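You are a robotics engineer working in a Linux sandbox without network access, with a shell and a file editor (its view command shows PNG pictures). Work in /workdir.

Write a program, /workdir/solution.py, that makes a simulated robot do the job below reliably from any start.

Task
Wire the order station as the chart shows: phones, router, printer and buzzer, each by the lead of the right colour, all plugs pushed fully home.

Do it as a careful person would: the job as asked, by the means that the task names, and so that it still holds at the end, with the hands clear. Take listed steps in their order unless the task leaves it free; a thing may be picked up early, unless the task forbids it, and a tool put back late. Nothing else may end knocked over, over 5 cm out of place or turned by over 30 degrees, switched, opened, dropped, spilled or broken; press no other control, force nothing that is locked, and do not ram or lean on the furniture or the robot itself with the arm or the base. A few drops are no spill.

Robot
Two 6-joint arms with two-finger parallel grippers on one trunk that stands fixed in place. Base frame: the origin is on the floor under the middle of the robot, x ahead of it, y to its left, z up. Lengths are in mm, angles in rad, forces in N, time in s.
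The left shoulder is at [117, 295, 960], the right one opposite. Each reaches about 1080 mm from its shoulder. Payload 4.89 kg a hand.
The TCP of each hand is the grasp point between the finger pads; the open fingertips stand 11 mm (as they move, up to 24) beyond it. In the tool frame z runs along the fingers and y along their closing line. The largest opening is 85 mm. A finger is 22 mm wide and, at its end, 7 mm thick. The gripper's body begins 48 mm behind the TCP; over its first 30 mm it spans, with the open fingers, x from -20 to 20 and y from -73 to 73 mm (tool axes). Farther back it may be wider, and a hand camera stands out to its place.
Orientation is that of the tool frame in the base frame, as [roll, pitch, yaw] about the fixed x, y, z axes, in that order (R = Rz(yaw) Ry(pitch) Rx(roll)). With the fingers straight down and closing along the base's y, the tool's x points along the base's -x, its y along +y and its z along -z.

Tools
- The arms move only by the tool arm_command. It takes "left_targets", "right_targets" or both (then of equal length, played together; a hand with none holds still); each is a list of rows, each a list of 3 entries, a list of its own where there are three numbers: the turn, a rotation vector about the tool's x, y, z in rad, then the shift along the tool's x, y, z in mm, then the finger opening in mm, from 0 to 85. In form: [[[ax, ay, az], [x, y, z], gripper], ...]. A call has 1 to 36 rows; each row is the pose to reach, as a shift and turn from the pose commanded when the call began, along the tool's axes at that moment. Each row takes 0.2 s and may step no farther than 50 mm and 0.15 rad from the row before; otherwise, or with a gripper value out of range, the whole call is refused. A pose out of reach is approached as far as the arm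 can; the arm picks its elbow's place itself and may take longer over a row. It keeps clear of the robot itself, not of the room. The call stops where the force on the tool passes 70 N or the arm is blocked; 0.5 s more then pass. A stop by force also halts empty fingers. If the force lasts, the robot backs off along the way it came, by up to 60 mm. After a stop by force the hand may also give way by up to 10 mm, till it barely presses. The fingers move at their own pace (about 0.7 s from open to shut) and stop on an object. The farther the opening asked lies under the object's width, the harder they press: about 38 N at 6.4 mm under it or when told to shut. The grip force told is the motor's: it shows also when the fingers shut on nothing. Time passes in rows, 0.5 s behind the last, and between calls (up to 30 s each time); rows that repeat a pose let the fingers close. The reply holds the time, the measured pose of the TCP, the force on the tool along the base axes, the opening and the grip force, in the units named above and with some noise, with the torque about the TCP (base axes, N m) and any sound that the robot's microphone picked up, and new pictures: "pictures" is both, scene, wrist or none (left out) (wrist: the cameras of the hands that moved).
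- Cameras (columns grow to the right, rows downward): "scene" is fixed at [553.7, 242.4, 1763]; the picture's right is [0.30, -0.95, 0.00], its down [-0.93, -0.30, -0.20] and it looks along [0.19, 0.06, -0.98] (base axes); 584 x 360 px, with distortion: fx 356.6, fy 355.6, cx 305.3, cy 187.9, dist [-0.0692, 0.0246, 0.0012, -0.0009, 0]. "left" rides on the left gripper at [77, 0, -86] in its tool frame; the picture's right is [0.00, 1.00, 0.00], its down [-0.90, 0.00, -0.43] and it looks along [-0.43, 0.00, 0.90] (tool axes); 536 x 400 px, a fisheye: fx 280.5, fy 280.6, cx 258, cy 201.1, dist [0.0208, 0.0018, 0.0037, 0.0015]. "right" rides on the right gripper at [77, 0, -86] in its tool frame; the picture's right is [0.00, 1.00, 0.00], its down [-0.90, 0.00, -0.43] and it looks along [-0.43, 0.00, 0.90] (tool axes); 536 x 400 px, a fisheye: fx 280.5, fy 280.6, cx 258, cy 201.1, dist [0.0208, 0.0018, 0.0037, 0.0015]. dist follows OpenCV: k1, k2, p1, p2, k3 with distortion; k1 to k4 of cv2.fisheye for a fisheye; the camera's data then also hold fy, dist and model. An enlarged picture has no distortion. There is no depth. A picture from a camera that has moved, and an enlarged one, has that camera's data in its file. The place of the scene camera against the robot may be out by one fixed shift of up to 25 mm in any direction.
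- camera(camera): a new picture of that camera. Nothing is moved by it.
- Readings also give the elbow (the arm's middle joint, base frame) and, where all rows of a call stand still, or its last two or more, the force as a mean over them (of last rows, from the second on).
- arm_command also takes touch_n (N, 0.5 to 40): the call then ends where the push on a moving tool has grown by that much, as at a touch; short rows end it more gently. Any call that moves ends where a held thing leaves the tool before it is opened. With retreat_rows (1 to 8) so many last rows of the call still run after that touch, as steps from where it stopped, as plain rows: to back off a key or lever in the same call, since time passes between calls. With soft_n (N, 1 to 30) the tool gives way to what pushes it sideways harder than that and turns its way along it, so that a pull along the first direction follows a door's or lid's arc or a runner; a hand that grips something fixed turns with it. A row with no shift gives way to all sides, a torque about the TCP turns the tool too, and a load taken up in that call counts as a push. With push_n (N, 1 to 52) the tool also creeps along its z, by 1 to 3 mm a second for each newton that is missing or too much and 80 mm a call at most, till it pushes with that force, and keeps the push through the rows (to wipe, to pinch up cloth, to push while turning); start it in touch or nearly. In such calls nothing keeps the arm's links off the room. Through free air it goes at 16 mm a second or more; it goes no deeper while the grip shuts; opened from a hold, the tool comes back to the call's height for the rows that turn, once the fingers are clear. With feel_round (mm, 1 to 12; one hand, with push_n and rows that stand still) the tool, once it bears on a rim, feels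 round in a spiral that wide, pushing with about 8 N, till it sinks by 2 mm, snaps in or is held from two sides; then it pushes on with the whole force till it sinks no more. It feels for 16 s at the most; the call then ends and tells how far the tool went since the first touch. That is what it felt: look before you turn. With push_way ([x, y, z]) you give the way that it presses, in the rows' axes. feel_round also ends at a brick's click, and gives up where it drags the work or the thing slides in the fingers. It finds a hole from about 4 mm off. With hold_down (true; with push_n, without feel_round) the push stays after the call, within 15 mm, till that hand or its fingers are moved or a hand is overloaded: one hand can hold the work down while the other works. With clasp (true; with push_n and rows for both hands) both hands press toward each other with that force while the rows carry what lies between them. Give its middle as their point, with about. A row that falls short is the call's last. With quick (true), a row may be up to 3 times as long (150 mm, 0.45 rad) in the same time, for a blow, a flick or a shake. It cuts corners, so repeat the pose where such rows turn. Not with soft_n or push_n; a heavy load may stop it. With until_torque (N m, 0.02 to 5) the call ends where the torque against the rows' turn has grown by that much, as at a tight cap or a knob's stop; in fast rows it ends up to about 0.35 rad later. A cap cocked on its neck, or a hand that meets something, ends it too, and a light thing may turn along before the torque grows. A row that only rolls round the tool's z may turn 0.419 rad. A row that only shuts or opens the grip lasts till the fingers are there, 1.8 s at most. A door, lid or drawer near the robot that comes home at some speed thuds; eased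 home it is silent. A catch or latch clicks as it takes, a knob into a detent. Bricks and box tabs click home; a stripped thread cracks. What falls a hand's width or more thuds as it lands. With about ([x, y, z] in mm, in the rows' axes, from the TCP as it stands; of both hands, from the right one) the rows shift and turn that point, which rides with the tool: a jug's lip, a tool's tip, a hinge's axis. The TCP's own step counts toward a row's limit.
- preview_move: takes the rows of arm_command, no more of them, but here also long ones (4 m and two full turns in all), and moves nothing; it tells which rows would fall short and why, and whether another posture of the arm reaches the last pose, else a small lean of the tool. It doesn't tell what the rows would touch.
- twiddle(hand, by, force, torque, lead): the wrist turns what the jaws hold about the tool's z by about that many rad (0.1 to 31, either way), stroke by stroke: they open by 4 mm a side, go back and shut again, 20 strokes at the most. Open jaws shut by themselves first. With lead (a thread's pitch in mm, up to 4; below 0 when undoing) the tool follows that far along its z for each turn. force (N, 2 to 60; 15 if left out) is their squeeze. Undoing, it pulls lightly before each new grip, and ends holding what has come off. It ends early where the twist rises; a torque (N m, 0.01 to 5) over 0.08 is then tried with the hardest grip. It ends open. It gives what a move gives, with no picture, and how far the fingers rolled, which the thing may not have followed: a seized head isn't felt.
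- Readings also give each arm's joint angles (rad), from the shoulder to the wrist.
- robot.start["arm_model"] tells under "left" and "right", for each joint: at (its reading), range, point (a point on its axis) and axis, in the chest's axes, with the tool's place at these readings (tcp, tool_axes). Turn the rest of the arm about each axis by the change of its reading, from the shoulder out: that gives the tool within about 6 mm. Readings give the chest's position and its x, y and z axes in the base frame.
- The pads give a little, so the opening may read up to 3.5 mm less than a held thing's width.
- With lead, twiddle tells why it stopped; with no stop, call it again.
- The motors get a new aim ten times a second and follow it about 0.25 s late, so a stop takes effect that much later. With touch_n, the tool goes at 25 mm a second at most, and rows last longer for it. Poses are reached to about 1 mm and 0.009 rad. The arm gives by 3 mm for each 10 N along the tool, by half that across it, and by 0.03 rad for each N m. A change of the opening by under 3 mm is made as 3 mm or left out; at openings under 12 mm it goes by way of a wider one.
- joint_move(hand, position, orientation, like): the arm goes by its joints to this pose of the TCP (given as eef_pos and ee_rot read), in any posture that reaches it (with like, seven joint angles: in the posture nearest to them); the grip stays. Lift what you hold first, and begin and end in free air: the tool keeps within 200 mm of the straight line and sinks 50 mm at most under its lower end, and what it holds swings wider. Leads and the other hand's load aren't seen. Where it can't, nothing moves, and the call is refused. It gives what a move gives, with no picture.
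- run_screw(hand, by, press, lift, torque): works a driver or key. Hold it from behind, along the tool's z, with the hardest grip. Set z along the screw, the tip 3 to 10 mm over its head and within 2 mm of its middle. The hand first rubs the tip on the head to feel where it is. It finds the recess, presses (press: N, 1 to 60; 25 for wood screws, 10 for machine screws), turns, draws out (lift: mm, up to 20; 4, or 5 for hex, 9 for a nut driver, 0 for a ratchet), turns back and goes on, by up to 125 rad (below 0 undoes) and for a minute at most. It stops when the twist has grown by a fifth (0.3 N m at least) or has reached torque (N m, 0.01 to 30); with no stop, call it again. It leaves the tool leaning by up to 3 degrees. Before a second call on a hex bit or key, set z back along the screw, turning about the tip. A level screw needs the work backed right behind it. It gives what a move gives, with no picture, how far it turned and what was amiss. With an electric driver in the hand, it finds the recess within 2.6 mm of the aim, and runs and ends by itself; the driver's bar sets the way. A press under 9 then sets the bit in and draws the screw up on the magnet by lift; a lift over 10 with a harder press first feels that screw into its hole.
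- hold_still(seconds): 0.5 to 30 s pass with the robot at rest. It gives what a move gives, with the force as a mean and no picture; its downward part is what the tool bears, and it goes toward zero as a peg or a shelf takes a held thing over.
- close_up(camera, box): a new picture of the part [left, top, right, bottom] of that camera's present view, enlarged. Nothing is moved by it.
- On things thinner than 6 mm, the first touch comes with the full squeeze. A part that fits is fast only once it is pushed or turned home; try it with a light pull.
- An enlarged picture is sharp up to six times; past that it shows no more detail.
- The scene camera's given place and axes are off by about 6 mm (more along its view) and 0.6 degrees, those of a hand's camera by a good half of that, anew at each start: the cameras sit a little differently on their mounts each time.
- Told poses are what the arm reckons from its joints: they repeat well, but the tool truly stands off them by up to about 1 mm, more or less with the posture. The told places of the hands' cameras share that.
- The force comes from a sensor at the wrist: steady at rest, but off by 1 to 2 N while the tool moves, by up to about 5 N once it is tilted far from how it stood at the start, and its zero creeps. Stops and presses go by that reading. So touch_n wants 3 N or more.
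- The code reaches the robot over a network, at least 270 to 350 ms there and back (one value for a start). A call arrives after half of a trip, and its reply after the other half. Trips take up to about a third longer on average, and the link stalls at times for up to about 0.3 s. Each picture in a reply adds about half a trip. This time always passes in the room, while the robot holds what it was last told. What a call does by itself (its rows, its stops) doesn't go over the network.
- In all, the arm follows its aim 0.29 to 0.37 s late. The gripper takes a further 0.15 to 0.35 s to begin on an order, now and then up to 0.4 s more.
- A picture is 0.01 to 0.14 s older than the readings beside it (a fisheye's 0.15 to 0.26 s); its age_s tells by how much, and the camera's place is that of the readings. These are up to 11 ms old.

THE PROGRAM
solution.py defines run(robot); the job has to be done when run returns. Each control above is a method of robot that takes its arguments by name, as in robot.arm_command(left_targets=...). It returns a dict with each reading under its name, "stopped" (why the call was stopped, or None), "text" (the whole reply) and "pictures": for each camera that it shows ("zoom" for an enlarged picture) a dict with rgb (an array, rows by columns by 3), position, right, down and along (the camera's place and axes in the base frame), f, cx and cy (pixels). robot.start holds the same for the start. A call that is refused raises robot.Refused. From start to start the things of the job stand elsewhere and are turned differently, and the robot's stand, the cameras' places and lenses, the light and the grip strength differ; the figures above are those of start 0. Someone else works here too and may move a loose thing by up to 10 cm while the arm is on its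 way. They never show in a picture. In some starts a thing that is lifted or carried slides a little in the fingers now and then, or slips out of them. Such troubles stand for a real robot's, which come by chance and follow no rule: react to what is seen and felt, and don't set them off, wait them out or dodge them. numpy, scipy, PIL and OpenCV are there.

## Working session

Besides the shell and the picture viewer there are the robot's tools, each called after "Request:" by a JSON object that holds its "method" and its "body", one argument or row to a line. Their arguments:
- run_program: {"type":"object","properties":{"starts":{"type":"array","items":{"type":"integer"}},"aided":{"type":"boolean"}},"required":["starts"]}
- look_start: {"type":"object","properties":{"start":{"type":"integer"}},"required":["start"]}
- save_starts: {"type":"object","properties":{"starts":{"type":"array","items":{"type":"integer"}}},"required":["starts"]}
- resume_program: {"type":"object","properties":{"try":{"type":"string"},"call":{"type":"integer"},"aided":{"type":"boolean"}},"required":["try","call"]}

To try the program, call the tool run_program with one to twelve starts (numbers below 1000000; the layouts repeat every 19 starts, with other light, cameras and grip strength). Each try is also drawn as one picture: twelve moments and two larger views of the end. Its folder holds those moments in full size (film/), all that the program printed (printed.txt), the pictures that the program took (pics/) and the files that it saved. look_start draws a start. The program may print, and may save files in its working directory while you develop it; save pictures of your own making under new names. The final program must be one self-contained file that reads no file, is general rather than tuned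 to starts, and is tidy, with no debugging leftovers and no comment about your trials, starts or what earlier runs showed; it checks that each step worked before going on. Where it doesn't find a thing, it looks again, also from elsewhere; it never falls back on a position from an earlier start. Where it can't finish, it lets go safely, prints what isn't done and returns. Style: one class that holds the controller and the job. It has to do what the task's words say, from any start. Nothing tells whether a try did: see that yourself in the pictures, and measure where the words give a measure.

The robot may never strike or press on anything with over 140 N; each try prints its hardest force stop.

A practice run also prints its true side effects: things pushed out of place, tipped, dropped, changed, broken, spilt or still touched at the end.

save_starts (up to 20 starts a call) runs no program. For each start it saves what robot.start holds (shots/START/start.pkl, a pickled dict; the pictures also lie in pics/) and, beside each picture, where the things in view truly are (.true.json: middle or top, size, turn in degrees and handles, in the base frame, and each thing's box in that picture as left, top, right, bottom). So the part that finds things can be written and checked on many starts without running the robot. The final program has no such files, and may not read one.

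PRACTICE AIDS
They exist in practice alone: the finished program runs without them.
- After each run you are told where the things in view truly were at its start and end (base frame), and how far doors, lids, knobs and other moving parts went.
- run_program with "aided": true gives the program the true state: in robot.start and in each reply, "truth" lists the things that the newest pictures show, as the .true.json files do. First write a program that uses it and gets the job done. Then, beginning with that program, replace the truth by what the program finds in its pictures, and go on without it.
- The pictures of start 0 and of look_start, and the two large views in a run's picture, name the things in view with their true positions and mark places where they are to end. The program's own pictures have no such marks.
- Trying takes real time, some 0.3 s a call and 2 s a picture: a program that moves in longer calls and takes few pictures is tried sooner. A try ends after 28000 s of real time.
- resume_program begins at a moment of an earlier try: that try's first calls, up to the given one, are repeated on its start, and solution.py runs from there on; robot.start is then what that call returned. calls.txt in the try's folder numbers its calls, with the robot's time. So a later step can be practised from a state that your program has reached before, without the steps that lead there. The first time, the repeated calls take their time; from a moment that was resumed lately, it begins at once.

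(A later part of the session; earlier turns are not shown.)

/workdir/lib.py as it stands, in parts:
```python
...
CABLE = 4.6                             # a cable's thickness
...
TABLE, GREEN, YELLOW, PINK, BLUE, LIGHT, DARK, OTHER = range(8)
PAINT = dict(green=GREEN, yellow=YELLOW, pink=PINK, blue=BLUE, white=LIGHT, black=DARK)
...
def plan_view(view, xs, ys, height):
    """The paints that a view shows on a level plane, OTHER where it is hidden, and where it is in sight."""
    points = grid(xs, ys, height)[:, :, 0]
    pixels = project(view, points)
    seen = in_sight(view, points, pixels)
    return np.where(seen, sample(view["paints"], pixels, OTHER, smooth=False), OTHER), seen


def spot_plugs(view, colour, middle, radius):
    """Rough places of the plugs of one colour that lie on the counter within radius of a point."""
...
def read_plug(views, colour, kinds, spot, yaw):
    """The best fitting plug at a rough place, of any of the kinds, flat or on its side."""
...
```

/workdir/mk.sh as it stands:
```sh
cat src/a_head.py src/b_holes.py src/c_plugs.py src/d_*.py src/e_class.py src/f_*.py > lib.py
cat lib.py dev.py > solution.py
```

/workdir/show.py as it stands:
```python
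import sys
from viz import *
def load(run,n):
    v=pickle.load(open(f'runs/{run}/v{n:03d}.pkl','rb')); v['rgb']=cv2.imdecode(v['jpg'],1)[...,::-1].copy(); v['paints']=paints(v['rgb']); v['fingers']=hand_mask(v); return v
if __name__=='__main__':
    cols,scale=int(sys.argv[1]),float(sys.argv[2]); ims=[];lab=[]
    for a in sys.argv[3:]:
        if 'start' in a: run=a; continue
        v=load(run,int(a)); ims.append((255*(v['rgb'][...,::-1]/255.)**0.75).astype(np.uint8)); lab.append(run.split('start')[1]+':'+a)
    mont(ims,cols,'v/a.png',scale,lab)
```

Request:
{"method": "run_program", "body": {
  "starts": [58,60,63,64,67,68,73,69,72,75,59,62]
}}

```text
start 58: the program ran to its end; ended at 672 s after 302 calls; force stops 0; side effects: none; picture: runs/018_start58/film.png
truly, at the start (base frame, mm): green lead middle [738.0, 417.0, 742.0]; green plug middle [797.0, 524.0, 745.0], turned 9.0 degrees; green plug middle [754.0, 515.0, 744.0], turned 9.0 degrees; yellow lead middle [653.0, 492.0, 742.0]; yellow plug middle [716.0, 605.0, 745.0], turned -19.0 degrees; yellow plug middle [674.0, 618.0, 744.0], turned -19.0 degrees; pink lead middle [790.0, 219.0, 742.0]; pink plug middle [788.0, 351.0, 745.0], turned 33.0 degrees; pink plug middle [752.0, 326.0, 745.0], turned 33.0 degrees; black lead middle [713.0, 182.0, 742.0]; black plug middle [702.0, 311.0, 746.0], turned 15.0 degrees; black plug middle [659.0, 300.0, 746.0], turned 15.0 degrees; blue lead middle [775.0, -107.0, 742.0]; blue plug middle [763.0, 25.0, 746.0], turned 23.0 degrees; blue plug middle [722.0, 8.0, 746.0], turned 23.0 degrees; white lead middle [656.0, -86.0, 742.0]
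truly, at the end (base frame, mm): green lead middle [716.0, 426.0, 767.0]; green plug middle [800.0, 265.0, 780.0], turned -90.0 degrees; green plug middle [799.0, 575.0, 780.0], turned -90.0 degrees; yellow lead middle [693.0, 353.0, 758.0]; yellow plug middle [800.0, 225.0, 780.0], turned -90.0 degrees; yellow plug middle [799.0, 483.0, 780.0], turned -90.0 degrees; pink lead middle [685.0, 382.0, 756.0]; pink plug middle [800.0, 305.0, 780.0], turned -90.0 degrees; pink plug middle [799.0, 391.0, 780.0], turned -90.0 degrees; black lead middle [676.0, 145.0, 758.0]; black plug middle [801.0, 122.0, 780.0], turned -90.0 degrees; black plug middle [801.0, 185.0, 780.0], turned -90.0 degrees; blue lead middle [676.0, 46.0, 758.0]; blue plug middle [803.0, 2.0, 780.0], turned -90.0 degrees; blue plug middle [802.0, 74.0, 780.0], turned -90.0 degrees; white lead middle [676.0, -86.0, 759.0]
missing [] real 1095

start 60: the program ran to its end; ended at 758 s after 350 calls; force stops 1, the hardest at 70 N; side effects: none; picture: runs/018_start60/film.png
truly, at the start (base frame, mm): green lead middle [708.0, 676.0, 745.0]; green plug middle [775.0, 783.0, 745.0], turned -21.0 degrees; green plug middle [734.0, 798.0, 744.0], turned -21.0 degrees; yellow lead middle [686.0, 579.0, 742.0]; yellow plug middle [688.0, 709.0, 745.0], turned 9.0 degrees; yellow plug middle [645.0, 700.0, 744.0], turned 9.0 degrees; pink lead middle [727.0, 235.0, 742.0]; pink plug middle [767.0, 358.0, 745.0], turned -8.0 degrees; pink plug middle [723.0, 363.0, 744.0], turned -8.0 degrees; black lead middle [612.0, 293.0, 742.0]; black plug middle [669.0, 408.0, 746.0], turned -16.0 degrees; black plug middle [627.0, 421.0, 746.0], turned -16.0 degrees; blue lead middle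 [716.0, 53.0, 743.0]; blue plug middle [760.0, 175.0, 746.0], turned -10.0 degrees; blue plug middle [717.0, 182.0, 746.0], turned -10.0 degrees; white lead middle [744.0, -39.0, 742.0]
truly, at the end (base frame, mm): green lead middle [742.0, 563.0, 788.0]; green plug middle [799.0, 417.0, 781.0], turned 83.0 degrees; green plug middle [798.0, 721.0, 780.0], turned 103.0 degrees; yellow lead middle [717.0, 529.0, 771.0]; yellow plug middle [801.0, 375.0, 780.0], turned -90.0 degrees; yellow plug middle [799.0, 634.0, 780.0], turned -91.0 degrees; pink lead middle [689.0, 540.0, 755.0]; pink plug middle [799.0, 457.0, 781.0], turned -96.0 degrees; pink plug middle [799.0, 541.0, 780.0], turned -90.0 degrees; black lead middle [676.0, 309.0, 758.0]; black plug middle [801.0, 272.0, 780.0], turned -90.0 degrees; black plug middle [801.0, 335.0, 780.0], turned -90.0 degrees; blue lead middle [679.0, 174.0, 757.0]; blue plug middle [802.0, 152.0, 780.0], turned -90.0 degrees; blue plug middle [802.0, 224.0, 780.0], turned -90.0 degrees; white lead middle [678.0, 77.0, 758.0]
missing [] real 1385

start 63: the program ran to its end; ended at 673 s after 302 calls; force stops 0; side effects: none; picture: runs/018_start63/film.png
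truly, at the start (base frame, mm): green lead middle [860.0, 466.0, 742.0]; green plug middle [852.0, 597.0, 745.0], turned 22.0 degrees; green plug middle [812.0, 579.0, 744.0], turned 22.0 degrees; yellow lead middle [724.0, 371.0, 742.0]; yellow plug middle [721.0, 472.0, 745.0], turned -11.0 degrees; yellow plug middle [678.0, 479.0, 744.0], turned -11.0 degrees; pink lead middle [811.0, 199.0, 742.0]; pink plug middle [819.0, 329.0, 745.0], turned 13.0 degrees; pink plug middle [776.0, 318.0, 744.0], turned 13.0 degrees; black lead middle [623.0, 189.0, 730.0]; black plug middle [718.0, 273.0, 746.0], turned -39.0 degrees; black plug middle [684.0, 301.0, 746.0], turned -39.0 degrees; blue lead middle [772.0, -161.0, 742.0]; blue plug middle [813.0, -37.0, 746.0], turned -8.0 degrees; blue plug middle [769.0, -31.0, 746.0], turned -8.0 degrees; white lead middle [710.0, -90.0, 742.0]
truly, at the end (base frame, mm): green lead middle [755.0, 420.0, 761.0]; green plug middle [850.0, 265.0, 779.0], turned -91.0 degrees; green plug middle [849.0, 575.0, 780.0], turned -90.0 degrees; yellow lead middle [759.0, 338.0, 761.0]; yellow plug middle [850.0, 225.0, 780.0], turned -90.0 degrees; yellow plug middle [849.0, 483.0, 780.0], turned -90.0 degrees; pink lead middle [728.0, 358.0, 755.0]; pink plug middle [850.0, 305.0, 780.0], turned -90.0 degrees; pink plug middle [849.0, 391.0, 780.0], turned -90.0 degrees; black lead middle [726.0, 146.0, 757.0]; black plug middle [851.0, 122.0, 779.0], turned -90.0 degrees; black plug middle [851.0, 185.0, 779.0], turned -90.0 degrees; blue lead middle [726.0, 42.0, 758.0]; blue plug middle [853.0, 2.0, 780.0], turned -90.0 degrees; blue plug middle [852.0, 74.0, 780.0], turned -90.0 degrees; white lead middle [727.0, -88.0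, 757.0]
missing [] real 1114

start 64: the program ran to its end; ended at 664 s after 303 calls; force stops 0; side effects: none; picture: runs/018_start64/film.png
truly, at the start (base frame, mm): green lead middle [834.0, 603.0, 742.0]; green plug middle [930.0, 692.0, 745.0], turned -31.0 degrees; green plug middle [891.0, 713.0, 744.0], turned -31.0 degrees; yellow lead middle [699.0, 433.0, 742.0]; yellow plug middle [718.0, 561.0, 745.0], turned 1.0 degrees; yellow plug middle [674.0, 559.0, 744.0], turned 1.0 degrees; pink lead middle [778.0, 172.0, 742.0]; pink plug middle [809.0, 297.0, 745.0], turned -4.0 degrees; pink plug middle [765.0, 299.0, 744.0], turned -4.0 degrees; black lead middle [729.0, 237.0, 742.0]; black plug middle [747.0, 367.0, 746.0], turned 18.0 degrees; black plug middle [702.0, 357.0, 746.0], turned 15.0 degrees; blue lead middle [773.0, -111.0, 742.0]; blue plug middle [807.0, 16.0, 746.0], turned -5.0 degrees; blue plug middle [763.0, 20.0, 746.0], turned -5.0 degrees; white lead middle [701.0, -92.0, 742.0]
truly, at the end (base frame, mm): green lead middle [755.0, 473.0, 763.0]; green plug middle [850.0, 315.0, 780.0], turned -90.0 degrees; green plug middle [849.0, 625.0, 780.0], turned -90.0 degrees; yellow lead middle [743.0, 403.0, 759.0]; yellow plug middle [850.0, 275.0, 780.0], turned -90.0 degrees; yellow plug middle [849.0, 533.0, 780.0], turned -90.0 degrees; pink lead middle [727.0, 395.0, 755.0]; pink plug middle [850.0, 355.0, 780.0], turned -90.0 degrees; pink plug middle [849.0, 441.0, 780.0], turned -90.0 degrees; black lead middle [733.0, 237.0, 758.0]; black plug middle [851.0, 172.0, 780.0], turned -90.0 degrees; black plug middle [851.0, 235.0, 780.0], turned -90.0 degrees; blue lead middle [726.0, 94.0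, 758.0]; blue plug middle [852.0, 52.0, 780.0], turned -90.0 degrees; blue plug middle [852.0, 124.0, 780.0], turned -90.0 degrees; white lead middle [726.0, -37.0, 759.0]
missing [] real 1163

start 67: the program ran to its end; ended at 591 s after 271 calls; force stops 0; side effects: none; picture: runs/018_start67/film.png
truly, at the start (base frame, mm): green lead middle [704.0, 513.0, 742.0]; green plug middle [771.0, 623.0, 745.0], turned -22.0 degrees; green plug middle [730.0, 638.0, 744.0], turned -22.0 degrees; yellow lead middle [626.0, 474.0, 742.0]; yellow plug middle [673.0, 594.0, 745.0], turned -12.0 degrees; yellow plug middle [630.0, 602.0, 744.0], turned -12.0 degrees; pink lead middle [717.0, 252.0, 743.0]; pink plug middle [758.0, 370.0, 745.0], turned -14.0 degrees; pink plug middle [715.0, 379.0, 744.0], turned -14.0 degrees; black lead middle [716.0, 150.0, 742.0]; black plug middle [692.0, 277.0, 746.0], turned 21.0 degrees; black plug middle [651.0, 261.0, 746.0], turned 21.0 degrees; blue lead middle [621.0, -35.0, 742.0]; blue plug middle [676.0, 84.0, 746.0], turned -15.0 degrees; blue plug middle [633.0, 95.0, 746.0], turned -15.0 degrees; white lead middle [698.0, -141.0, 742.0]
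truly, at the end (base frame, mm): green lead middle [705.0, 469.0, 761.0]; green plug middle [800.0, 315.0, 780.0], turned -90.0 degrees; green plug middle [799.0, 625.0, 780.0], turned -90.0 degrees; yellow lead middle [693.0, 404.0, 758.0]; yellow plug middle [800.0, 275.0, 780.0], turned -90.0 degrees; yellow plug middle [799.0, 533.0, 780.0], turned -90.0 degrees; pink lead middle [729.0, 322.0, 762.0]; pink plug middle [800.0, 355.0, 779.0], turned -90.0 degrees; pink plug middle [799.0, 441.0, 780.0], turned -90.0 degrees; black lead middle [688.0, 236.0, 756.0]; black plug middle [801.0, 172.0, 780.0], turned -90.0 degrees; black plug middle [801.0, 235.0, 780.0], turned -90.0 degrees; blue lead middle [676.0, 89.0, 758.0]; blue plug middle [802.0, 52.0, 780.0], turned -90.0 degrees; blue plug middle [802.0, 124.0, 780.0], turned -90.0 degrees; white lead middle [676.0, -42.0, 758.0]
missing [] real 994

start 68: the program ran to its end; ended at 590 s after 271 calls; force stops 0; side effects: none; picture: runs/018_start68/film.png
truly, at the start (base frame, mm): green lead middle [842.0, -156.0, 742.0]; green plug middle [970.0, -154.0, 745.0], turned -79.0 degrees; green plug middle [961.0, -111.0, 744.0], turned -79.0 degrees; yellow lead middle [730.0, -185.0, 743.0]; yellow plug middle [830.0, -111.0, 745.0], turned -43.0 degrees; yellow plug middle [797.0, -82.0, 744.0], turned -43.0 degrees; pink lead middle [592.0, -445.0, 742.0]; pink plug middle [697.0, -370.0, 745.0], turned -45.0 degrees; pink plug middle [665.0, -340.0, 744.0], turned -45.0 degrees; black lead middle [553.0, -333.0, 742.0]; black plug middle [672.0, -283.0, 746.0], turned -57.0 degrees; black plug middle [649.0, -246.0, 746.0], turned -57.0 degrees; blue lead middle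 [427.0, -672.0, 742.0]; blue plug middle [499.0, -559.0, 746.0], turned -12.0 degrees; blue plug middle [456.0, -551.0, 746.0], turned -12.0 degrees; white lead middle [309.0, -584.0, 742.0]
truly, at the end (base frame, mm): green lead middle [758.0, -239.0, 761.0]; green plug middle [718.0, -414.0, 780.0], turned -135.0 degrees; green plug middle [937.0, -193.0, 780.0], turned -135.0 degrees; yellow lead middle [710.0, -270.0, 759.0]; yellow plug middle [690.0, -442.0, 780.0], turned -135.0 degrees; yellow plug middle [872.0, -259.0, 780.0], turned -135.0 degrees; pink lead middle [689.0, -269.0, 755.0]; pink plug middle [746.0, -385.0, 780.0], turned -135.0 degrees; pink plug middle [807.0, -324.0, 780.0], turned -135.0 degrees; black lead middle [550.0, -405.0, 758.0]; black plug middle [617.0, -515.0, 780.0], turned -135.0 degrees; black plug middle [662.0, -470.0, 779.0], turned -135.0 degrees; blue lead middle [482.0, -476.0, 758.0]; blue plug middle [534.0, -601.0, 780.0], turned -135.0 degrees; blue plug middle [585.0, -550.0, 780.0], turned -135.0 degrees; white lead middle [381.0, -575.0, 760.0]
missing [] real 981

start 73: the program ran to its end; ended at 564 s after 261 calls; force stops 0; side effects: none; picture: runs/018_start73/film.png
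truly, at the start (base frame, mm): green lead middle [717.0, 569.0, 742.0]; green plug middle [763.0, 690.0, 745.0], turned -11.0 degrees; green plug middle [719.0, 697.0, 744.0], turned -11.0 degrees; yellow lead middle [579.0, 524.0, 734.0]; yellow plug middle [672.0, 612.0, 745.0], turned -37.0 degrees; yellow plug middle [636.0, 638.0, 744.0], turned -37.0 degrees; pink lead middle [764.0, 306.0, 742.0]; pink plug middle [766.0, 435.0, 745.0], turned 9.0 degrees; pink plug middle [722.0, 427.0, 744.0], turned 9.0 degrees; black lead middle [673.0, 314.0, 742.0]; black plug middle [686.0, 442.0, 746.0], turned 4.0 degrees; black plug middle [642.0, 439.0, 746.0], turned 4.0 degrees; blue lead middle [702.0, 20.0, 742.0]; blue plug middle [755.0, 139.0, 746.0], turned -15.0 degrees; blue plug middle [713.0, 150.0, 746.0], turned -15.0 degrees; white lead middle [630.0, -5.0, 742.0]
truly, at the end (base frame, mm): green lead middle [705.0, 518.0, 763.0]; green plug middle [800.0, 365.0, 780.0], turned -90.0 degrees; green plug middle [799.0, 675.0, 780.0], turned -90.0 degrees; yellow lead middle [693.0, 453.0, 760.0]; yellow plug middle [800.0, 325.0, 780.0], turned -90.0 degrees; yellow plug middle [799.0, 583.0, 780.0], turned -90.0 degrees; pink lead middle [677.0, 447.0, 756.0]; pink plug middle [800.0, 405.0, 780.0], turned -90.0 degrees; pink plug middle [799.0, 491.0, 780.0], turned -90.0 degrees; black lead middle [676.0, 247.0, 757.0]; black plug middle [801.0, 222.0, 779.0], turned -90.0 degrees; black plug middle [801.0, 285.0, 779.0], turned -90.0 degrees; blue lead middle [677.0, 127.0, 757.0]; blue plug middle [802.0, 102.0, 780.0], turned -90.0 degrees; blue plug middle [802.0, 174.0, 780.0], turned -90.0 degrees; white lead middle [676.0, 13.0, 759.0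]
missing [] real 908

start 69: the program ran to its end; ended at 1552 s after 702 calls; force stops 0; side effects: none; picture: runs/018_start69/film.png
truly, at the start (base frame, mm): green lead middle [718.0, 582.0, 744.0]; green plug middle [769.0, 700.0, 745.0], turned -7.0 degrees; green plug middle [727.0, 709.0, 745.0], turned -12.0 degrees; yellow lead middle [699.0, 623.0, 744.0]; yellow plug middle [684.0, 748.0, 745.0], turned 18.0 degrees; yellow plug middle [640.0, 739.0, 744.0], turned 11.0 degrees; pink lead middle [731.0, 211.0, 743.0]; pink plug middle [739.0, 320.0, 745.0], turned -3.0 degrees; pink plug middle [695.0, 320.0, 744.0], turned -3.0 degrees; black lead middle [682.0, 316.0, 742.0]; black plug middle [739.0, 432.0, 746.0], turned -16.0 degrees; black plug middle [697.0, 444.0, 746.0], turned -16.0 degrees; blue lead middle [716.0, -17.0, 744.0]; blue plug middle [770.0, 107.0, 746.0], turned -23.0 degrees; blue plug middle [740.0, 103.0, 746.0], turned -21.0 degrees; white lead middle [674.0, 9.0, 742.0]
truly, at the end (base frame, mm): green lead middle [761.0, 537.0, 773.0]; green plug middle [800.0, 366.0, 780.0], turned 87.0 degrees; green plug middle [799.0, 674.0, 780.0], turned 92.0 degrees; yellow lead middle [782.0, 476.0, 792.0]; yellow plug middle [800.0, 325.0, 780.0], turned -90.0 degrees; yellow plug middle [799.0, 583.0, 780.0], turned 90.0 degrees; pink lead middle [697.0, 410.0, 756.0]; pink plug middle [800.0, 405.0, 780.0], turned -89.0 degrees; pink plug middle [799.0, 491.0, 780.0], turned -90.0 degrees; black lead middle [703.0, 314.0, 762.0]; black plug middle [800.0, 222.0, 779.0], turned -91.0 degrees; black plug middle [801.0, 286.0, 780.0], turned -92.0 degrees; blue lead middle [676.0, 140.0, 758.0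]; blue plug middle [803.0, 102.0, 780.0], turned -90.0 degrees; blue plug middle [802.0, 174.0, 780.0], turned -90.0 degrees; white lead middle [676.0, 13.0, 759.0]
missing [] real 2925

start 72: the program ran to its end; ended at 694 s after 301 calls; force stops 0; side effects: none; picture: runs/018_start72/film.png
truly, at the start (base frame, mm): green lead middle [816.0, -185.0, 742.0]; green plug middle [938.0, -157.0, 745.0], turned -75.0 degrees; green plug middle [925.0, -115.0, 744.0], turned -75.0 degrees; yellow lead middle [717.0, -192.0, 742.0]; yellow plug middle [825.0, -136.0, 745.0], turned -48.0 degrees; yellow plug middle [794.0, -104.0, 744.0], turned -48.0 degrees; pink lead middle [617.0, -521.0, 779.0]; pink plug middle [669.0, -420.0, 745.0], turned -15.0 degrees; pink plug middle [626.0, -410.0, 744.0], turned -15.0 degrees; black lead middle [596.0, -384.0, 742.0]; black plug middle [694.0, -301.0, 746.0], turned -40.0 degrees; black plug middle [661.0, -273.0, 746.0], turned -40.0 degrees; blue lead middle [453.0, -653.0, 742.0]; blue plug middle [548.0, -559.0, 746.0], turned -27.0 degrees; blue plug middle [508.0, -539.0, 746.0], turned -27.0 degrees; white lead middle [353.0, -579.0, 742.0]
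truly, at the end (base frame, mm): green lead middle [757.0, -242.0, 761.0]; green plug middle [718.0, -414.0, 780.0], turned -135.0 degrees; green plug middle [937.0, -193.0, 780.0], turned -135.0 degrees; yellow lead middle [721.0, -268.0, 758.0]; yellow plug middle [690.0, -442.0, 779.0], turned -135.0 degrees; yellow plug middle [872.0, -259.0, 780.0], turned -135.0 degrees; pink lead middle [668.0, -342.0, 761.0]; pink plug middle [747.0, -385.0, 780.0], turned -135.0 degrees; pink plug middle [806.0, -324.0, 780.0], turned -134.0 degrees; black lead middle [597.0, -382.0, 761.0]; black plug middle [617.0, -515.0, 780.0], turned -135.0 degrees; black plug middle [662.0, -470.0, 780.0], turned -135.0 degrees; blue lead middle [547.0, -464.0, 763.0]; blue plug middle [534.0, -601.0, 780.0], turned -135.0 degrees; blue plug middle [585.0, -550.0, 780.0], turned -135.0 degrees; white lead middle [382.0, -574.0, 759.0]
missing [] real 1140

start 75: the program ran to its end; ended at 787 s after 329 calls; force stops 0; side effects: none; picture: runs/018_start75/film.png
truly, at the start (base frame, mm): green lead middle [747.0, 360.0, 742.0]; green plug middle [765.0, 488.0, 745.0], turned 2.0 degrees; green plug middle [721.0, 485.0, 744.0], turned 2.0 degrees; yellow lead middle [697.0, 562.0, 742.0]; yellow plug middle [769.0, 670.0, 745.0], turned -24.0 degrees; yellow plug middle [729.0, 686.0, 744.0], turned -24.0 degrees; pink lead middle [756.0, 82.0, 743.0]; pink plug middle [773.0, 210.0, 745.0], turned 3.0 degrees; pink plug middle [726.0, 207.0, 744.0], turned 4.0 degrees; black lead middle [725.0, 198.0, 743.0]; black plug middle [755.0, 320.0, 747.0], turned 6.0 degrees; black plug middle [710.0, 329.0, 746.0], turned -8.0 degrees; blue lead middle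 [685.0, -71.0, 743.0]; blue plug middle [753.0, 51.0, 746.0], turned -20.0 degrees; blue plug middle [701.0, 50.0, 746.0], turned -27.0 degrees; white lead middle [611.0, -159.0, 743.0]
truly, at the end (base frame, mm): green lead middle [706.0, 420.0, 760.0]; green plug middle [800.0, 265.0, 779.0], turned -90.0 degrees; green plug middle [799.0, 575.0, 780.0], turned -90.0 degrees; yellow lead middle [694.0, 353.0, 756.0]; yellow plug middle [800.0, 225.0, 779.0], turned -90.0 degrees; yellow plug middle [799.0, 483.0, 780.0], turned -90.0 degrees; pink lead middle [730.0, 271.0, 762.0]; pink plug middle [800.0, 305.0, 780.0], turned -90.0 degrees; pink plug middle [799.0, 391.0, 780.0], turned -90.0 degrees; black lead middle [691.0, 190.0, 766.0]; black plug middle [801.0, 122.0, 780.0], turned -91.0 degrees; black plug middle [801.0, 185.0, 780.0], turned -90.0 degrees; blue lead middle [676.0, 28.0, 758.0]; blue plug middle [803.0, 2.0, 780.0], turned -90.0 degrees; blue plug middle [802.0, 74.0, 780.0], turned -90.0 degrees; white lead middle [676.0, -86.0, 758.0]
missing [] real 1359

start 59: the program ran to its end; ended at 811 s after 364 calls; force stops 0; side effects: none; picture: runs/018_start59/film.png
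truly, at the start (base frame, mm): green lead middle [811.0, 581.0, 742.0]; green plug middle [849.0, 704.0, 745.0], turned 27.0 degrees; green plug middle [810.0, 683.0, 744.0], turned 27.0 degrees; yellow lead middle [688.0, 614.0, 742.0]; yellow plug middle [755.0, 725.0, 745.0], turned -21.0 degrees; yellow plug middle [714.0, 739.0, 744.0], turned -21.0 degrees; pink lead middle [721.0, 260.0, 742.0]; pink plug middle [760.0, 380.0, 745.0], turned -14.0 degrees; pink plug middle [717.0, 390.0, 744.0], turned -14.0 degrees; black lead middle [674.0, 156.0, 743.0]; black plug middle [682.0, 251.0, 746.0], turned -18.0 degrees; black plug middle [641.0, 264.0, 746.0], turned -18.0 degrees; blue lead middle [686.0, -58.0, 742.0]; blue plug middle [773.0, 38.0, 746.0], turned -33.0 degrees; blue plug middle [738.0, 63.0, 746.0], turned -31.0 degrees; white lead middle [647.0, -64.0, 743.0]
truly, at the end (base frame, mm): green lead middle [709.0, 477.0, 761.0]; green plug middle [800.0, 315.0, 780.0], turned -90.0 degrees; green plug middle [799.0, 625.0, 780.0], turned -90.0 degrees; yellow lead middle [693.0, 405.0, 758.0]; yellow plug middle [800.0, 275.0, 780.0], turned -90.0 degrees; yellow plug middle [799.0, 533.0, 780.0], turned -90.0 degrees; pink lead middle [678.0, 390.0, 755.0]; pink plug middle [800.0, 355.0, 780.0], turned -90.0 degrees; pink plug middle [799.0, 441.0, 780.0], turned -90.0 degrees; black lead middle [735.0, 245.0, 763.0]; black plug middle [801.0, 172.0, 780.0], turned -177.0 degrees; black plug middle [801.0, 235.0, 779.0], turned -90.0 degrees; blue lead middle [676.0, 89.0, 758.0]; blue plug middle [803.0, 52.0, 780.0], turned -90.0 degrees; blue plug middle [802.0, 124.0, 780.0], turned -90.0 degrees; white lead middle [676.0, -36.0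, 759.0]
missing [] real 1371

start 62: the program ran to its end; ended at 650 s after 295 calls; force stops 0; side effects: none; picture: runs/018_start62/film.png
truly, at the start (base frame, mm): green lead middle [860.0, 583.0, 742.0]; green plug middle [870.0, 711.0, 745.0], turned 5.0 degrees; green plug middle [827.0, 706.0, 744.0], turned 5.0 degrees; yellow lead middle [670.0, 566.0, 742.0]; yellow plug middle [761.0, 658.0, 745.0], turned -35.0 degrees; yellow plug middle [724.0, 682.0, 744.0], turned -35.0 degrees; pink lead middle [787.0, 152.0, 750.0]; pink plug middle [806.0, 265.0, 745.0], turned 32.0 degrees; pink plug middle [769.0, 240.0, 744.0], turned 32.0 degrees; black lead middle [800.0, 361.0, 742.0]; black plug middle [838.0, 486.0, 746.0], turned 16.0 degrees; black plug middle [796.0, 476.0, 746.0], turned 14.0 degrees; blue lead middle [769.0, -62.0, 742.0]; blue plug middle [808.0, 58.0, 746.0], turned -18.0 degrees; blue plug middle [766.0, 71.0, 746.0], turned -18.0 degrees; white lead middle [661.0, -120.0, 742.0]
truly, at the end (base frame, mm): green lead middle [756.0, 465.0, 760.0]; green plug middle [850.0, 315.0, 780.0], turned -90.0 degrees; green plug middle [849.0, 625.0, 780.0], turned -90.0 degrees; yellow lead middle [743.0, 404.0, 757.0]; yellow plug middle [850.0, 275.0, 780.0], turned -90.0 degrees; yellow plug middle [849.0, 533.0, 780.0], turned -90.0 degrees; pink lead middle [774.0, 366.0, 761.0]; pink plug middle [850.0, 355.0, 780.0], turned -90.0 degrees; pink plug middle [849.0, 441.0, 780.0], turned -90.0 degrees; black lead middle [788.0, 278.0, 761.0]; black plug middle [851.0, 172.0, 780.0], turned -90.0 degrees; black plug middle [851.0, 235.0, 780.0], turned 64.0 degrees; blue lead middle [726.0, 78.0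, 758.0]; blue plug middle [853.0, 52.0, 780.0], turned -90.0 degrees; blue plug middle [852.0, 124.0, 780.0], turned -90.0 degrees; white lead middle [726.0, -43.0, 759.0]
missing [] real 1152
```

```bash
cd /workdir; for s in 60 69; do echo "== $s"; python3 lg2.py 018_start$s 45; done; ls runs/018_start60/film | head -20
```

```text
== 60
 G0.0 g held0.92,[2,0,0],[0,0,-1] OK
48 pin usb-a(-60,-11,5;84°.87) usb-c(-90,-30,4;81°.82) G0.91 G0.51 g OK
53 pin usb-a(-23,20,5;0°.80) G0.0 G0.0 g OK
58 yel usb-c(-170,308,5;99°.89) usb-a(-127,315,5;99°.77) G1.98 G1.76
STOPPED stopped in row 2 left hand: the force on the tool passed its limit at 70 N the readings are from after the stop; the commanded pose is now the
SHORT stopped in row 2 left hand: the force on the tool passed its limit at 70 N the readings are from after the stop; the commanded pose is now the m GRIP2.1/17.0f5
61 yel usb-c(-169,306,5;99°.89) usb-a(-114,322,5;93°.70) G1.88 G1.44 g high OK
66 yel usb-c(-170,301,4;90°.92) G0.24 G0.09 g held0.95,[2,0,0],[0,0,0] OK
71 gre usb-a(-115,136,5;100°.64) usb-c(-90,110,5;159°.55) G0.12 G0.59 g held0.96,[3,0,0],[0,0,0] OK
76 gre usb-a(-144,140,5;84°.74) G2.24 G1.49 g high
STOPPED pop [-90. 20. 105. 0. 0. 0.] OK
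83 review router 12 V:1.9,0.1/0.38 charger 1:0.1,2.5/0.85 charger 3:0.0,0.0/0.0 pink phone:0.0,0.0/0.0
84 pin usb-c(-18,194,4;-13°.90) G2.42 G1.77 g OK
89 yel usb-a(-179,111,5;-123°.80) G0.52 G0.19 g high OK
96 review router 12 V:2.0,0.3/0.37 charger 1:0.0,2.4/0.85 charger 2:1.0,2.6/0.8 green phone:1.7,-2.6/0.7
END [] 758.1 real 1385 cpu 58
== 69
 OK
46 pin usb-a(-50,-9,5;10°.83) G0.01 G0.22 g OK
51 yel usb-c(-175,395,5;101°.88) usb-a(-131,403,5;108°.86) G0.0 G0.0 g high OK
62 yel 
63 yel usb-c(-219,348,5;82°.80) G12.74 slide(6,0.1)>-154,348
65 yel usb-c(-181,347,4;68°.88) G0.24 G0.14 g OK
70 gre usb-a(-90,298,5;76°.76) usb-aS(-112,265,8;95°.63) G0.71 G0.0 g high OK
81 gre usb-c(-186,117,4;-173°.42) seen:usb-c(-181,123,4;-153°.42)
89 gre  regrip
STOPPED pop [-49. 21. 37. -0. 0. 0.] unplugFalse hoist
STOPPED pop [-101. 369. 540. -1. 0. 1.] high OK
92 gre usb-c(-161,233,4;87°.63) seen:usb-c(-162,233,4;86°.44)
94 gre usb-c(-162,235,4;88°.53) seen:usb-c(-161,233,4;87°.44) regrip
STOPPED pop [-48. 21. 37. 0. 0. 0.] unplugFalse hoist high OK
98 gre usb-cS(-191,191,6;51°.81) GL0.12 GL0.0 g lay[-158 209]
101 gre usb-c(-182,202,4;87°.58) G1.03 hov:usb-c(-184,201,4;85°.46) G0.24 g held0.68,[6,0,1],[0,-1,-26] NO[10.9] NO[9.3] held0.73,[-2,0,-1],[0,1,0] NO[10.4] NO[9.7] NO[10.7]
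STOPPED pop [-78. 330. 142. 0. 0. 1.] lay[-128 332]
118 gre usb-cS(-127,328,7;56°.44) seen:usb-c(-129,331,4;40°.48) G0.24 hov:usb-c(-130,332,6;38°.29)
127 gre usb-cS(-126,328,7;56°.47) seen:usb-c(-129,331,4;40°.49) G0.54 hov:usb-c(-129,333,4;35°.23)
136 gre usb-cS(-126,328,7;57°.45) seen:usb-c(-129,331,4;40°.49) G0.83 hov:usb-c(-129,332,6;37°.25)
145 gre usb-c(-125,330,4;57°.45) seen:usb-c(-128,331,4;40°.49) G0.9 hov:usb-c(-127,333,4;48°.24)
154 gre usb-cS(-126,328,7;56°.44) seen:usb-c(-129,331,4;40°.50) G1.45 hov:usb-c(-130,332,6;37°.30)
163 gre usb-cS(-126,328,7;57°.44) seen:usb-c(-129,331,4;40°.49) G2.09 hov:usb-c(-129,332,4;36°.23)
172 gre usb-cS(-126,328,7;56°.42) seen:usb-c(-129,331,4;40°.49) G2.32 hov:usb-c(-129,332,5;36°.27)
177 review router 12 V:1.6,-0.4/0.33 charger 3:-2.1,2.9/0.79 charger 2:0.0,0.0/0.0 yellow phone:-9.1,0.4/0.02 regrip NO[9.9]
178 yel usb-c(-129,204,4;-99°.75) G1.78 G1.45 g OK
189 gre usb-c(-93,303,5;177°.89) G0.18 G0.0 g OK
199 gre 
206 gre usb-aS(-37,45,8;-112°.46) seen:usb-aS(-41,43,8;-109°.14) regrip
STOPPED pop [-48. 330. 38. 0. 0. 0.] unplugFalse hoist
STOPPED pop [-87. 120. 367. 1. -0. 0.] high OK
210 gre usb-a(-131,107,5;-129°.80) G0.94 G0.55 g high OK
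STOPPED pop [-104. -269. 256. 0. -0. 0.]
217 review router 12 V:1.5,-0.5/0.34 charger 3:-7.3,0.5/0.07 yellow phone:-0.3,1.1/0.0
220 yel usb-a(-37,-98,5;-33°.79) usb-c(-26,169,5;-56°.77) G1.8 G1.47 g OK
225 yel usb-a(-42,-92,5;-48°.73) G- slide(6,0.1)>-83,-131
227 yel usb-a(-74,-86,5;-43°.67) G3.13 G3.09 g OK
234 review router 12 V:0.7,-0.1/0.33
END [] 1551.3 real 2925 cpu 120
00_0s.png
01_32s.png
02_73s.png
03_100s.png
04_132s.png
05_169s.png
06_244s.png
07_302s.png
08_379s.png
09_469s.png
10_649s.png
11_758s.png
```

View /workdir/runs/018_start60/film.png

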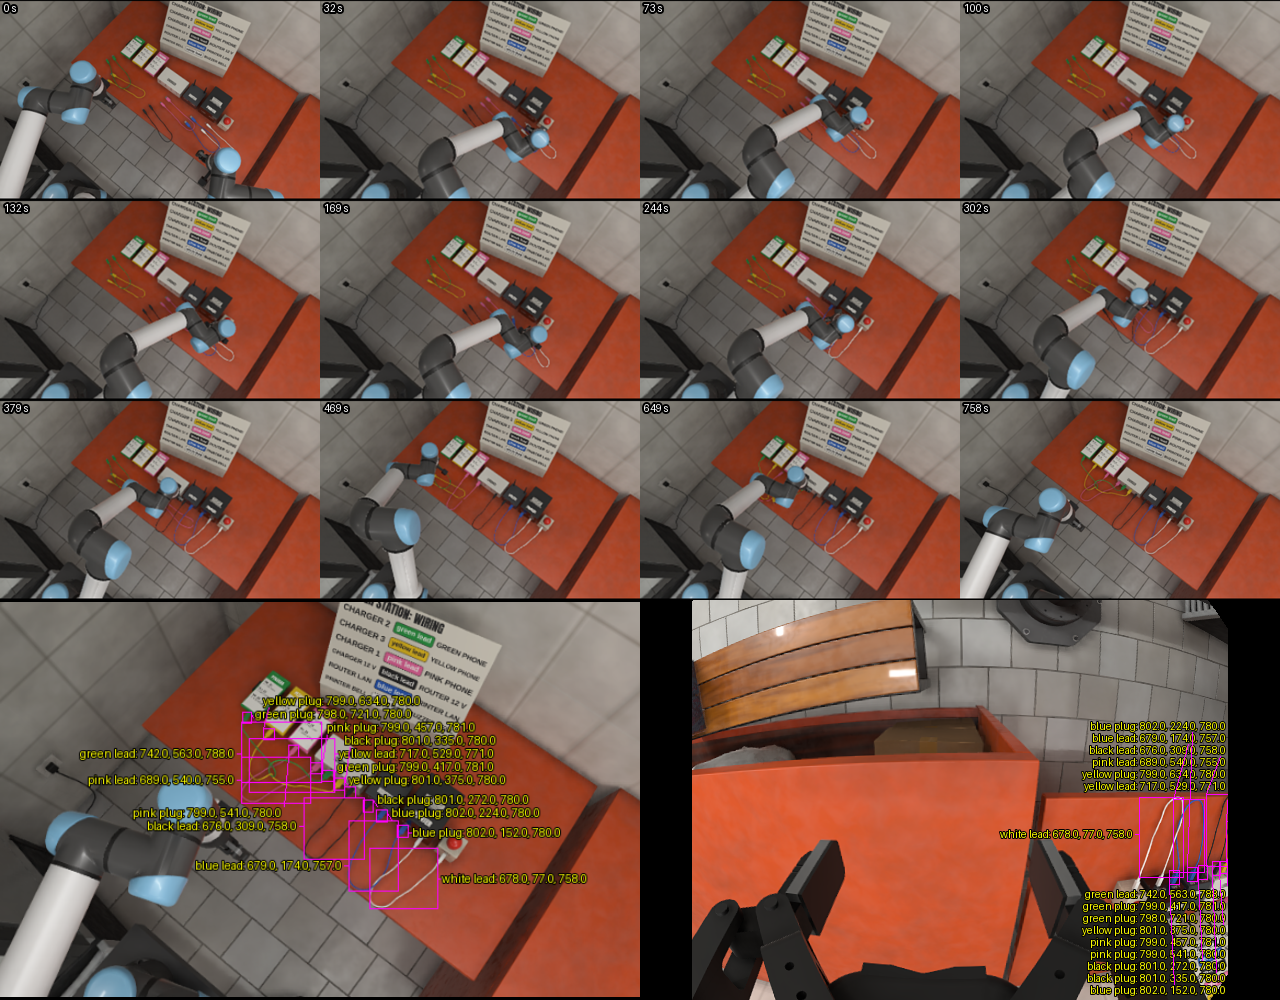

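```bash
cd /workdir && python3 show.py 4 0.75 018_start60 58 61 66 71 76 82 83 95 018_start69 8 51 63 70
```

```text
(no output)
```

View /workdir/v/a.png

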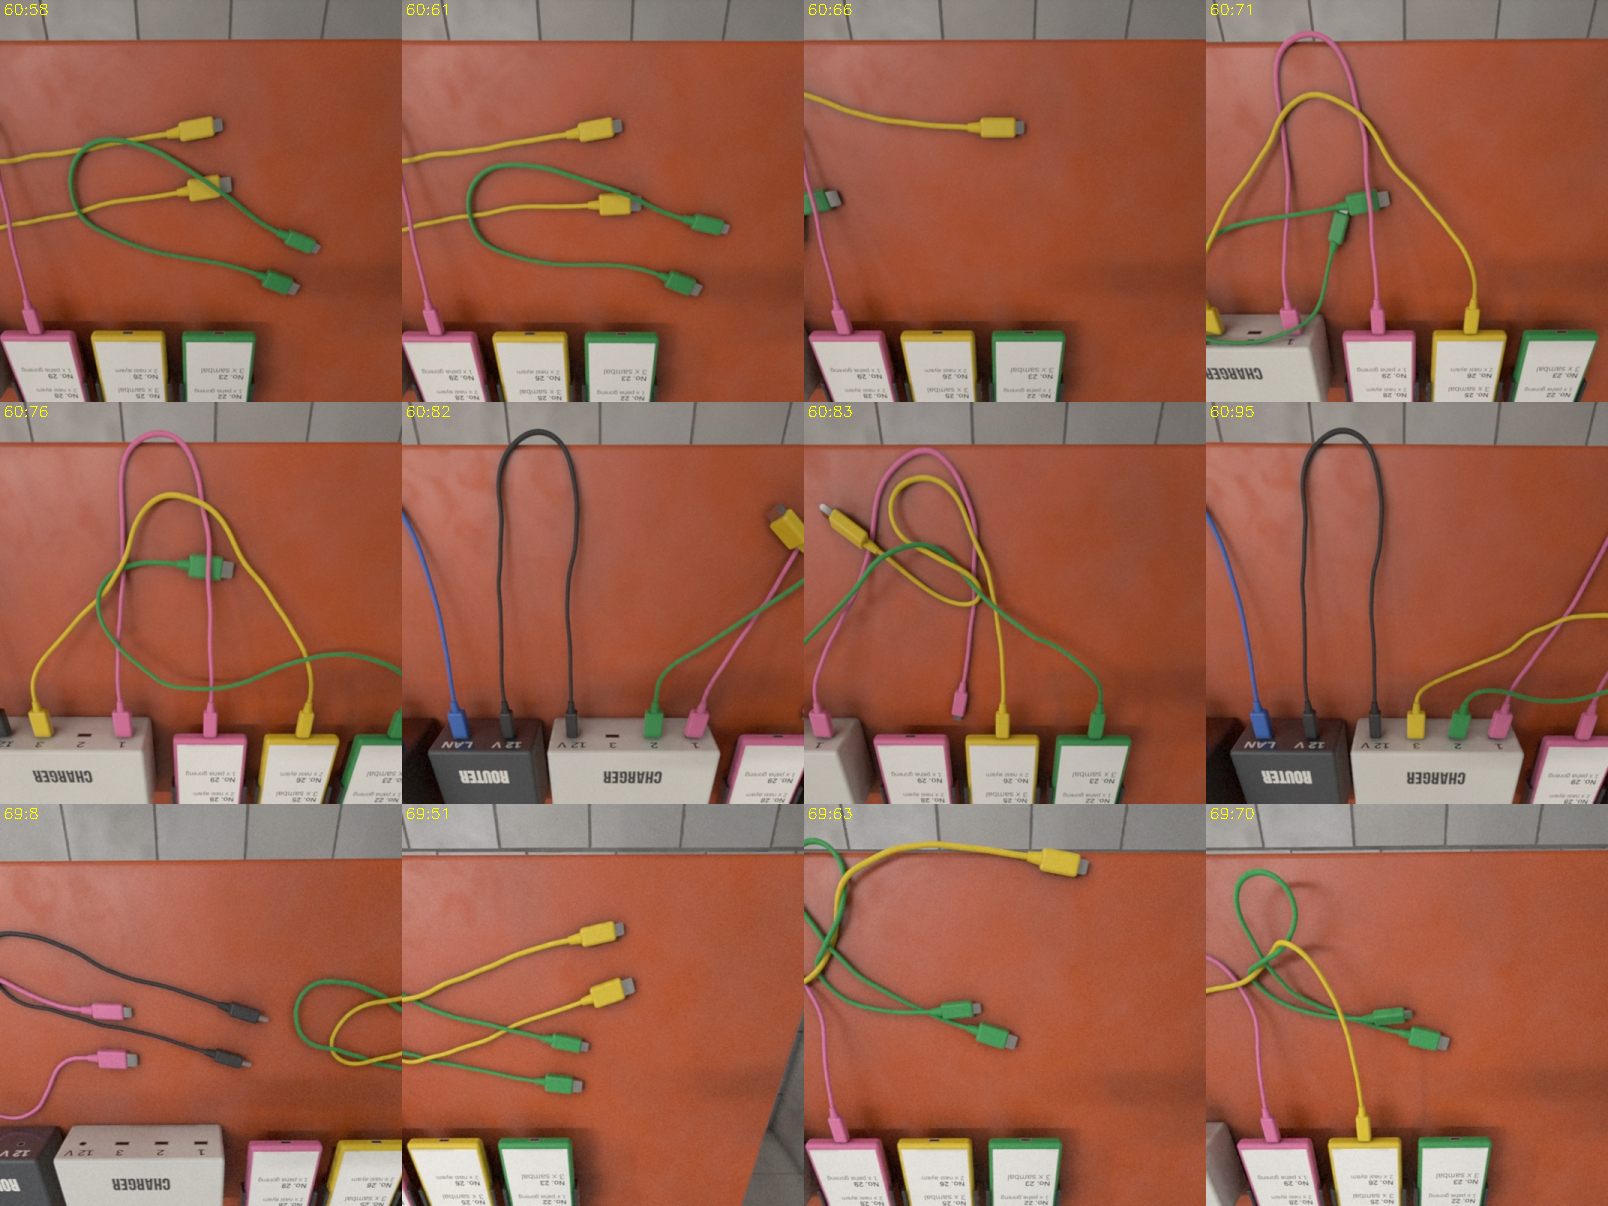

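```bash
cd /workdir && cat >> src/d_maps.py <<'EOF'


def uncovered(view, plug, rival):
    """The share of a lead that can be followed from one of its plugs before a rival lead lies across it."""
    labels, _ = plan_view(view, *(np.arange(-350, 351) + v for v in plug.place[:2]), CABLE)
    own = (labels == PAINT[plug.colour]).astype(np.uint8)
    crossing = cv2.dilate(own, np.ones((21, 21), np.uint8)) & (labels != TABLE) & (labels != OTHER)

    def followed(passable):
        parts = cv2.connectedComponents(cv2.dilate(crossing & passable, np.ones((3, 3), np.uint8)) & passable)[1]
        return own[parts == parts[347:354, 347:354].max()].sum()

    return followed(labels != PAINT[rival]) / max(followed(np.ones_like(own)), 1)
EOF
sh mk.sh; cat > t_un.py <<'EOF'
from show import *
import glob
done=set()
for run in sorted(glob.glob('runs/01[58]_*')):
    run=run[5:]; s=int(run.split('start')[1])
    if s==24: continue
    for n in range(8,16):
        v=load(run,n)
        if v['radius']==165 and v['middle'][1]==300: break
    else: print(run,'none'); continue
    out=[]
    for c,r in (('yellow','green'),('green','yellow')):
        ps=sorted((read_plug([v],c,['usb-a','usb-c'],sp,y) for sp,y in spot_plugs(v,c,v['middle'],175)),key=lambda p:p.kind)
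        out+=[f'{c[0]}{p.kind[-1]} {uncovered(v,p,r):.2f}' for p in ps if p.fit>0.42]
    print(s%19,s,n,*out)
EOF
python3 t_un.py | sort -n
```

```text
0 19 9 ya 1.00 yc 1.00 ga 1.00 gc 1.00
1 58 9 ya 1.00 yc 1.00 ga 1.00 gc 1.00
2 21 9 ya 1.00 yc 1.00 ga 1.00 gc 1.00
2 59 9 ya 1.00 yc 1.00 ga 1.00 gc 1.00
3 60 9 ya 0.37 yc 0.26 ga 1.00 gc 1.00
4 23 9 ya 1.00 yc 1.00 ga 1.00 gc 1.00
5 62 9 ya 1.00 yc 1.00 ga 1.00 gc 1.00
6 63 9 ya 1.00 yc 1.00 ga 0.94 gc 1.00
7 64 9 ya 1.00 yc 1.00 ga 1.00 gc 1.00
8 27 9 ya 1.00 yc 1.00 ga 1.00 gc 1.00
9 28 9 ya 1.00 yc 1.00 ga 1.00 gc 1.00
10 67 9 ya 0.89 yc 1.00 ga 1.00 gc 1.00
11 68 9 ya 0.90 yc 1.00 ga 0.48 gc 0.36
12 31 9 ya 0.28 yc 0.43 ga 0.37 gc 0.34
12 69 9 ya 0.28 yc 0.43 ga 0.38 gc 0.34
13 32 9 ya 1.00 yc 1.00 ga 1.00 gc 1.00
14 33 9 ya 1.00 yc 1.00 ga 1.00 gc 1.00
15 34 9 ya 0.72 yc 1.00 ga 1.00 gc 1.00
15 72 9 ya 0.72 yc 1.00 ga 1.00 gc 1.00
16 73 9 ya 1.00 yc 1.00 ga 1.00 gc 1.00
17 55 9 ya 0.51 yc 0.43 ga 1.00 gc 1.00
18 37 9 ya 1.00 yc 1.00 ga 1.00 gc 1.00
18 75 9 ya 1.00 yc 1.00 ga 1.00 gc 1.00
```

```bash
cd /workdir && python3 show.py 3 1.0 018_start68 9 018_start69 9 018_start72 9 015_start55 9 018_start67 9 018_start60 9
```

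```text
(no output)
```

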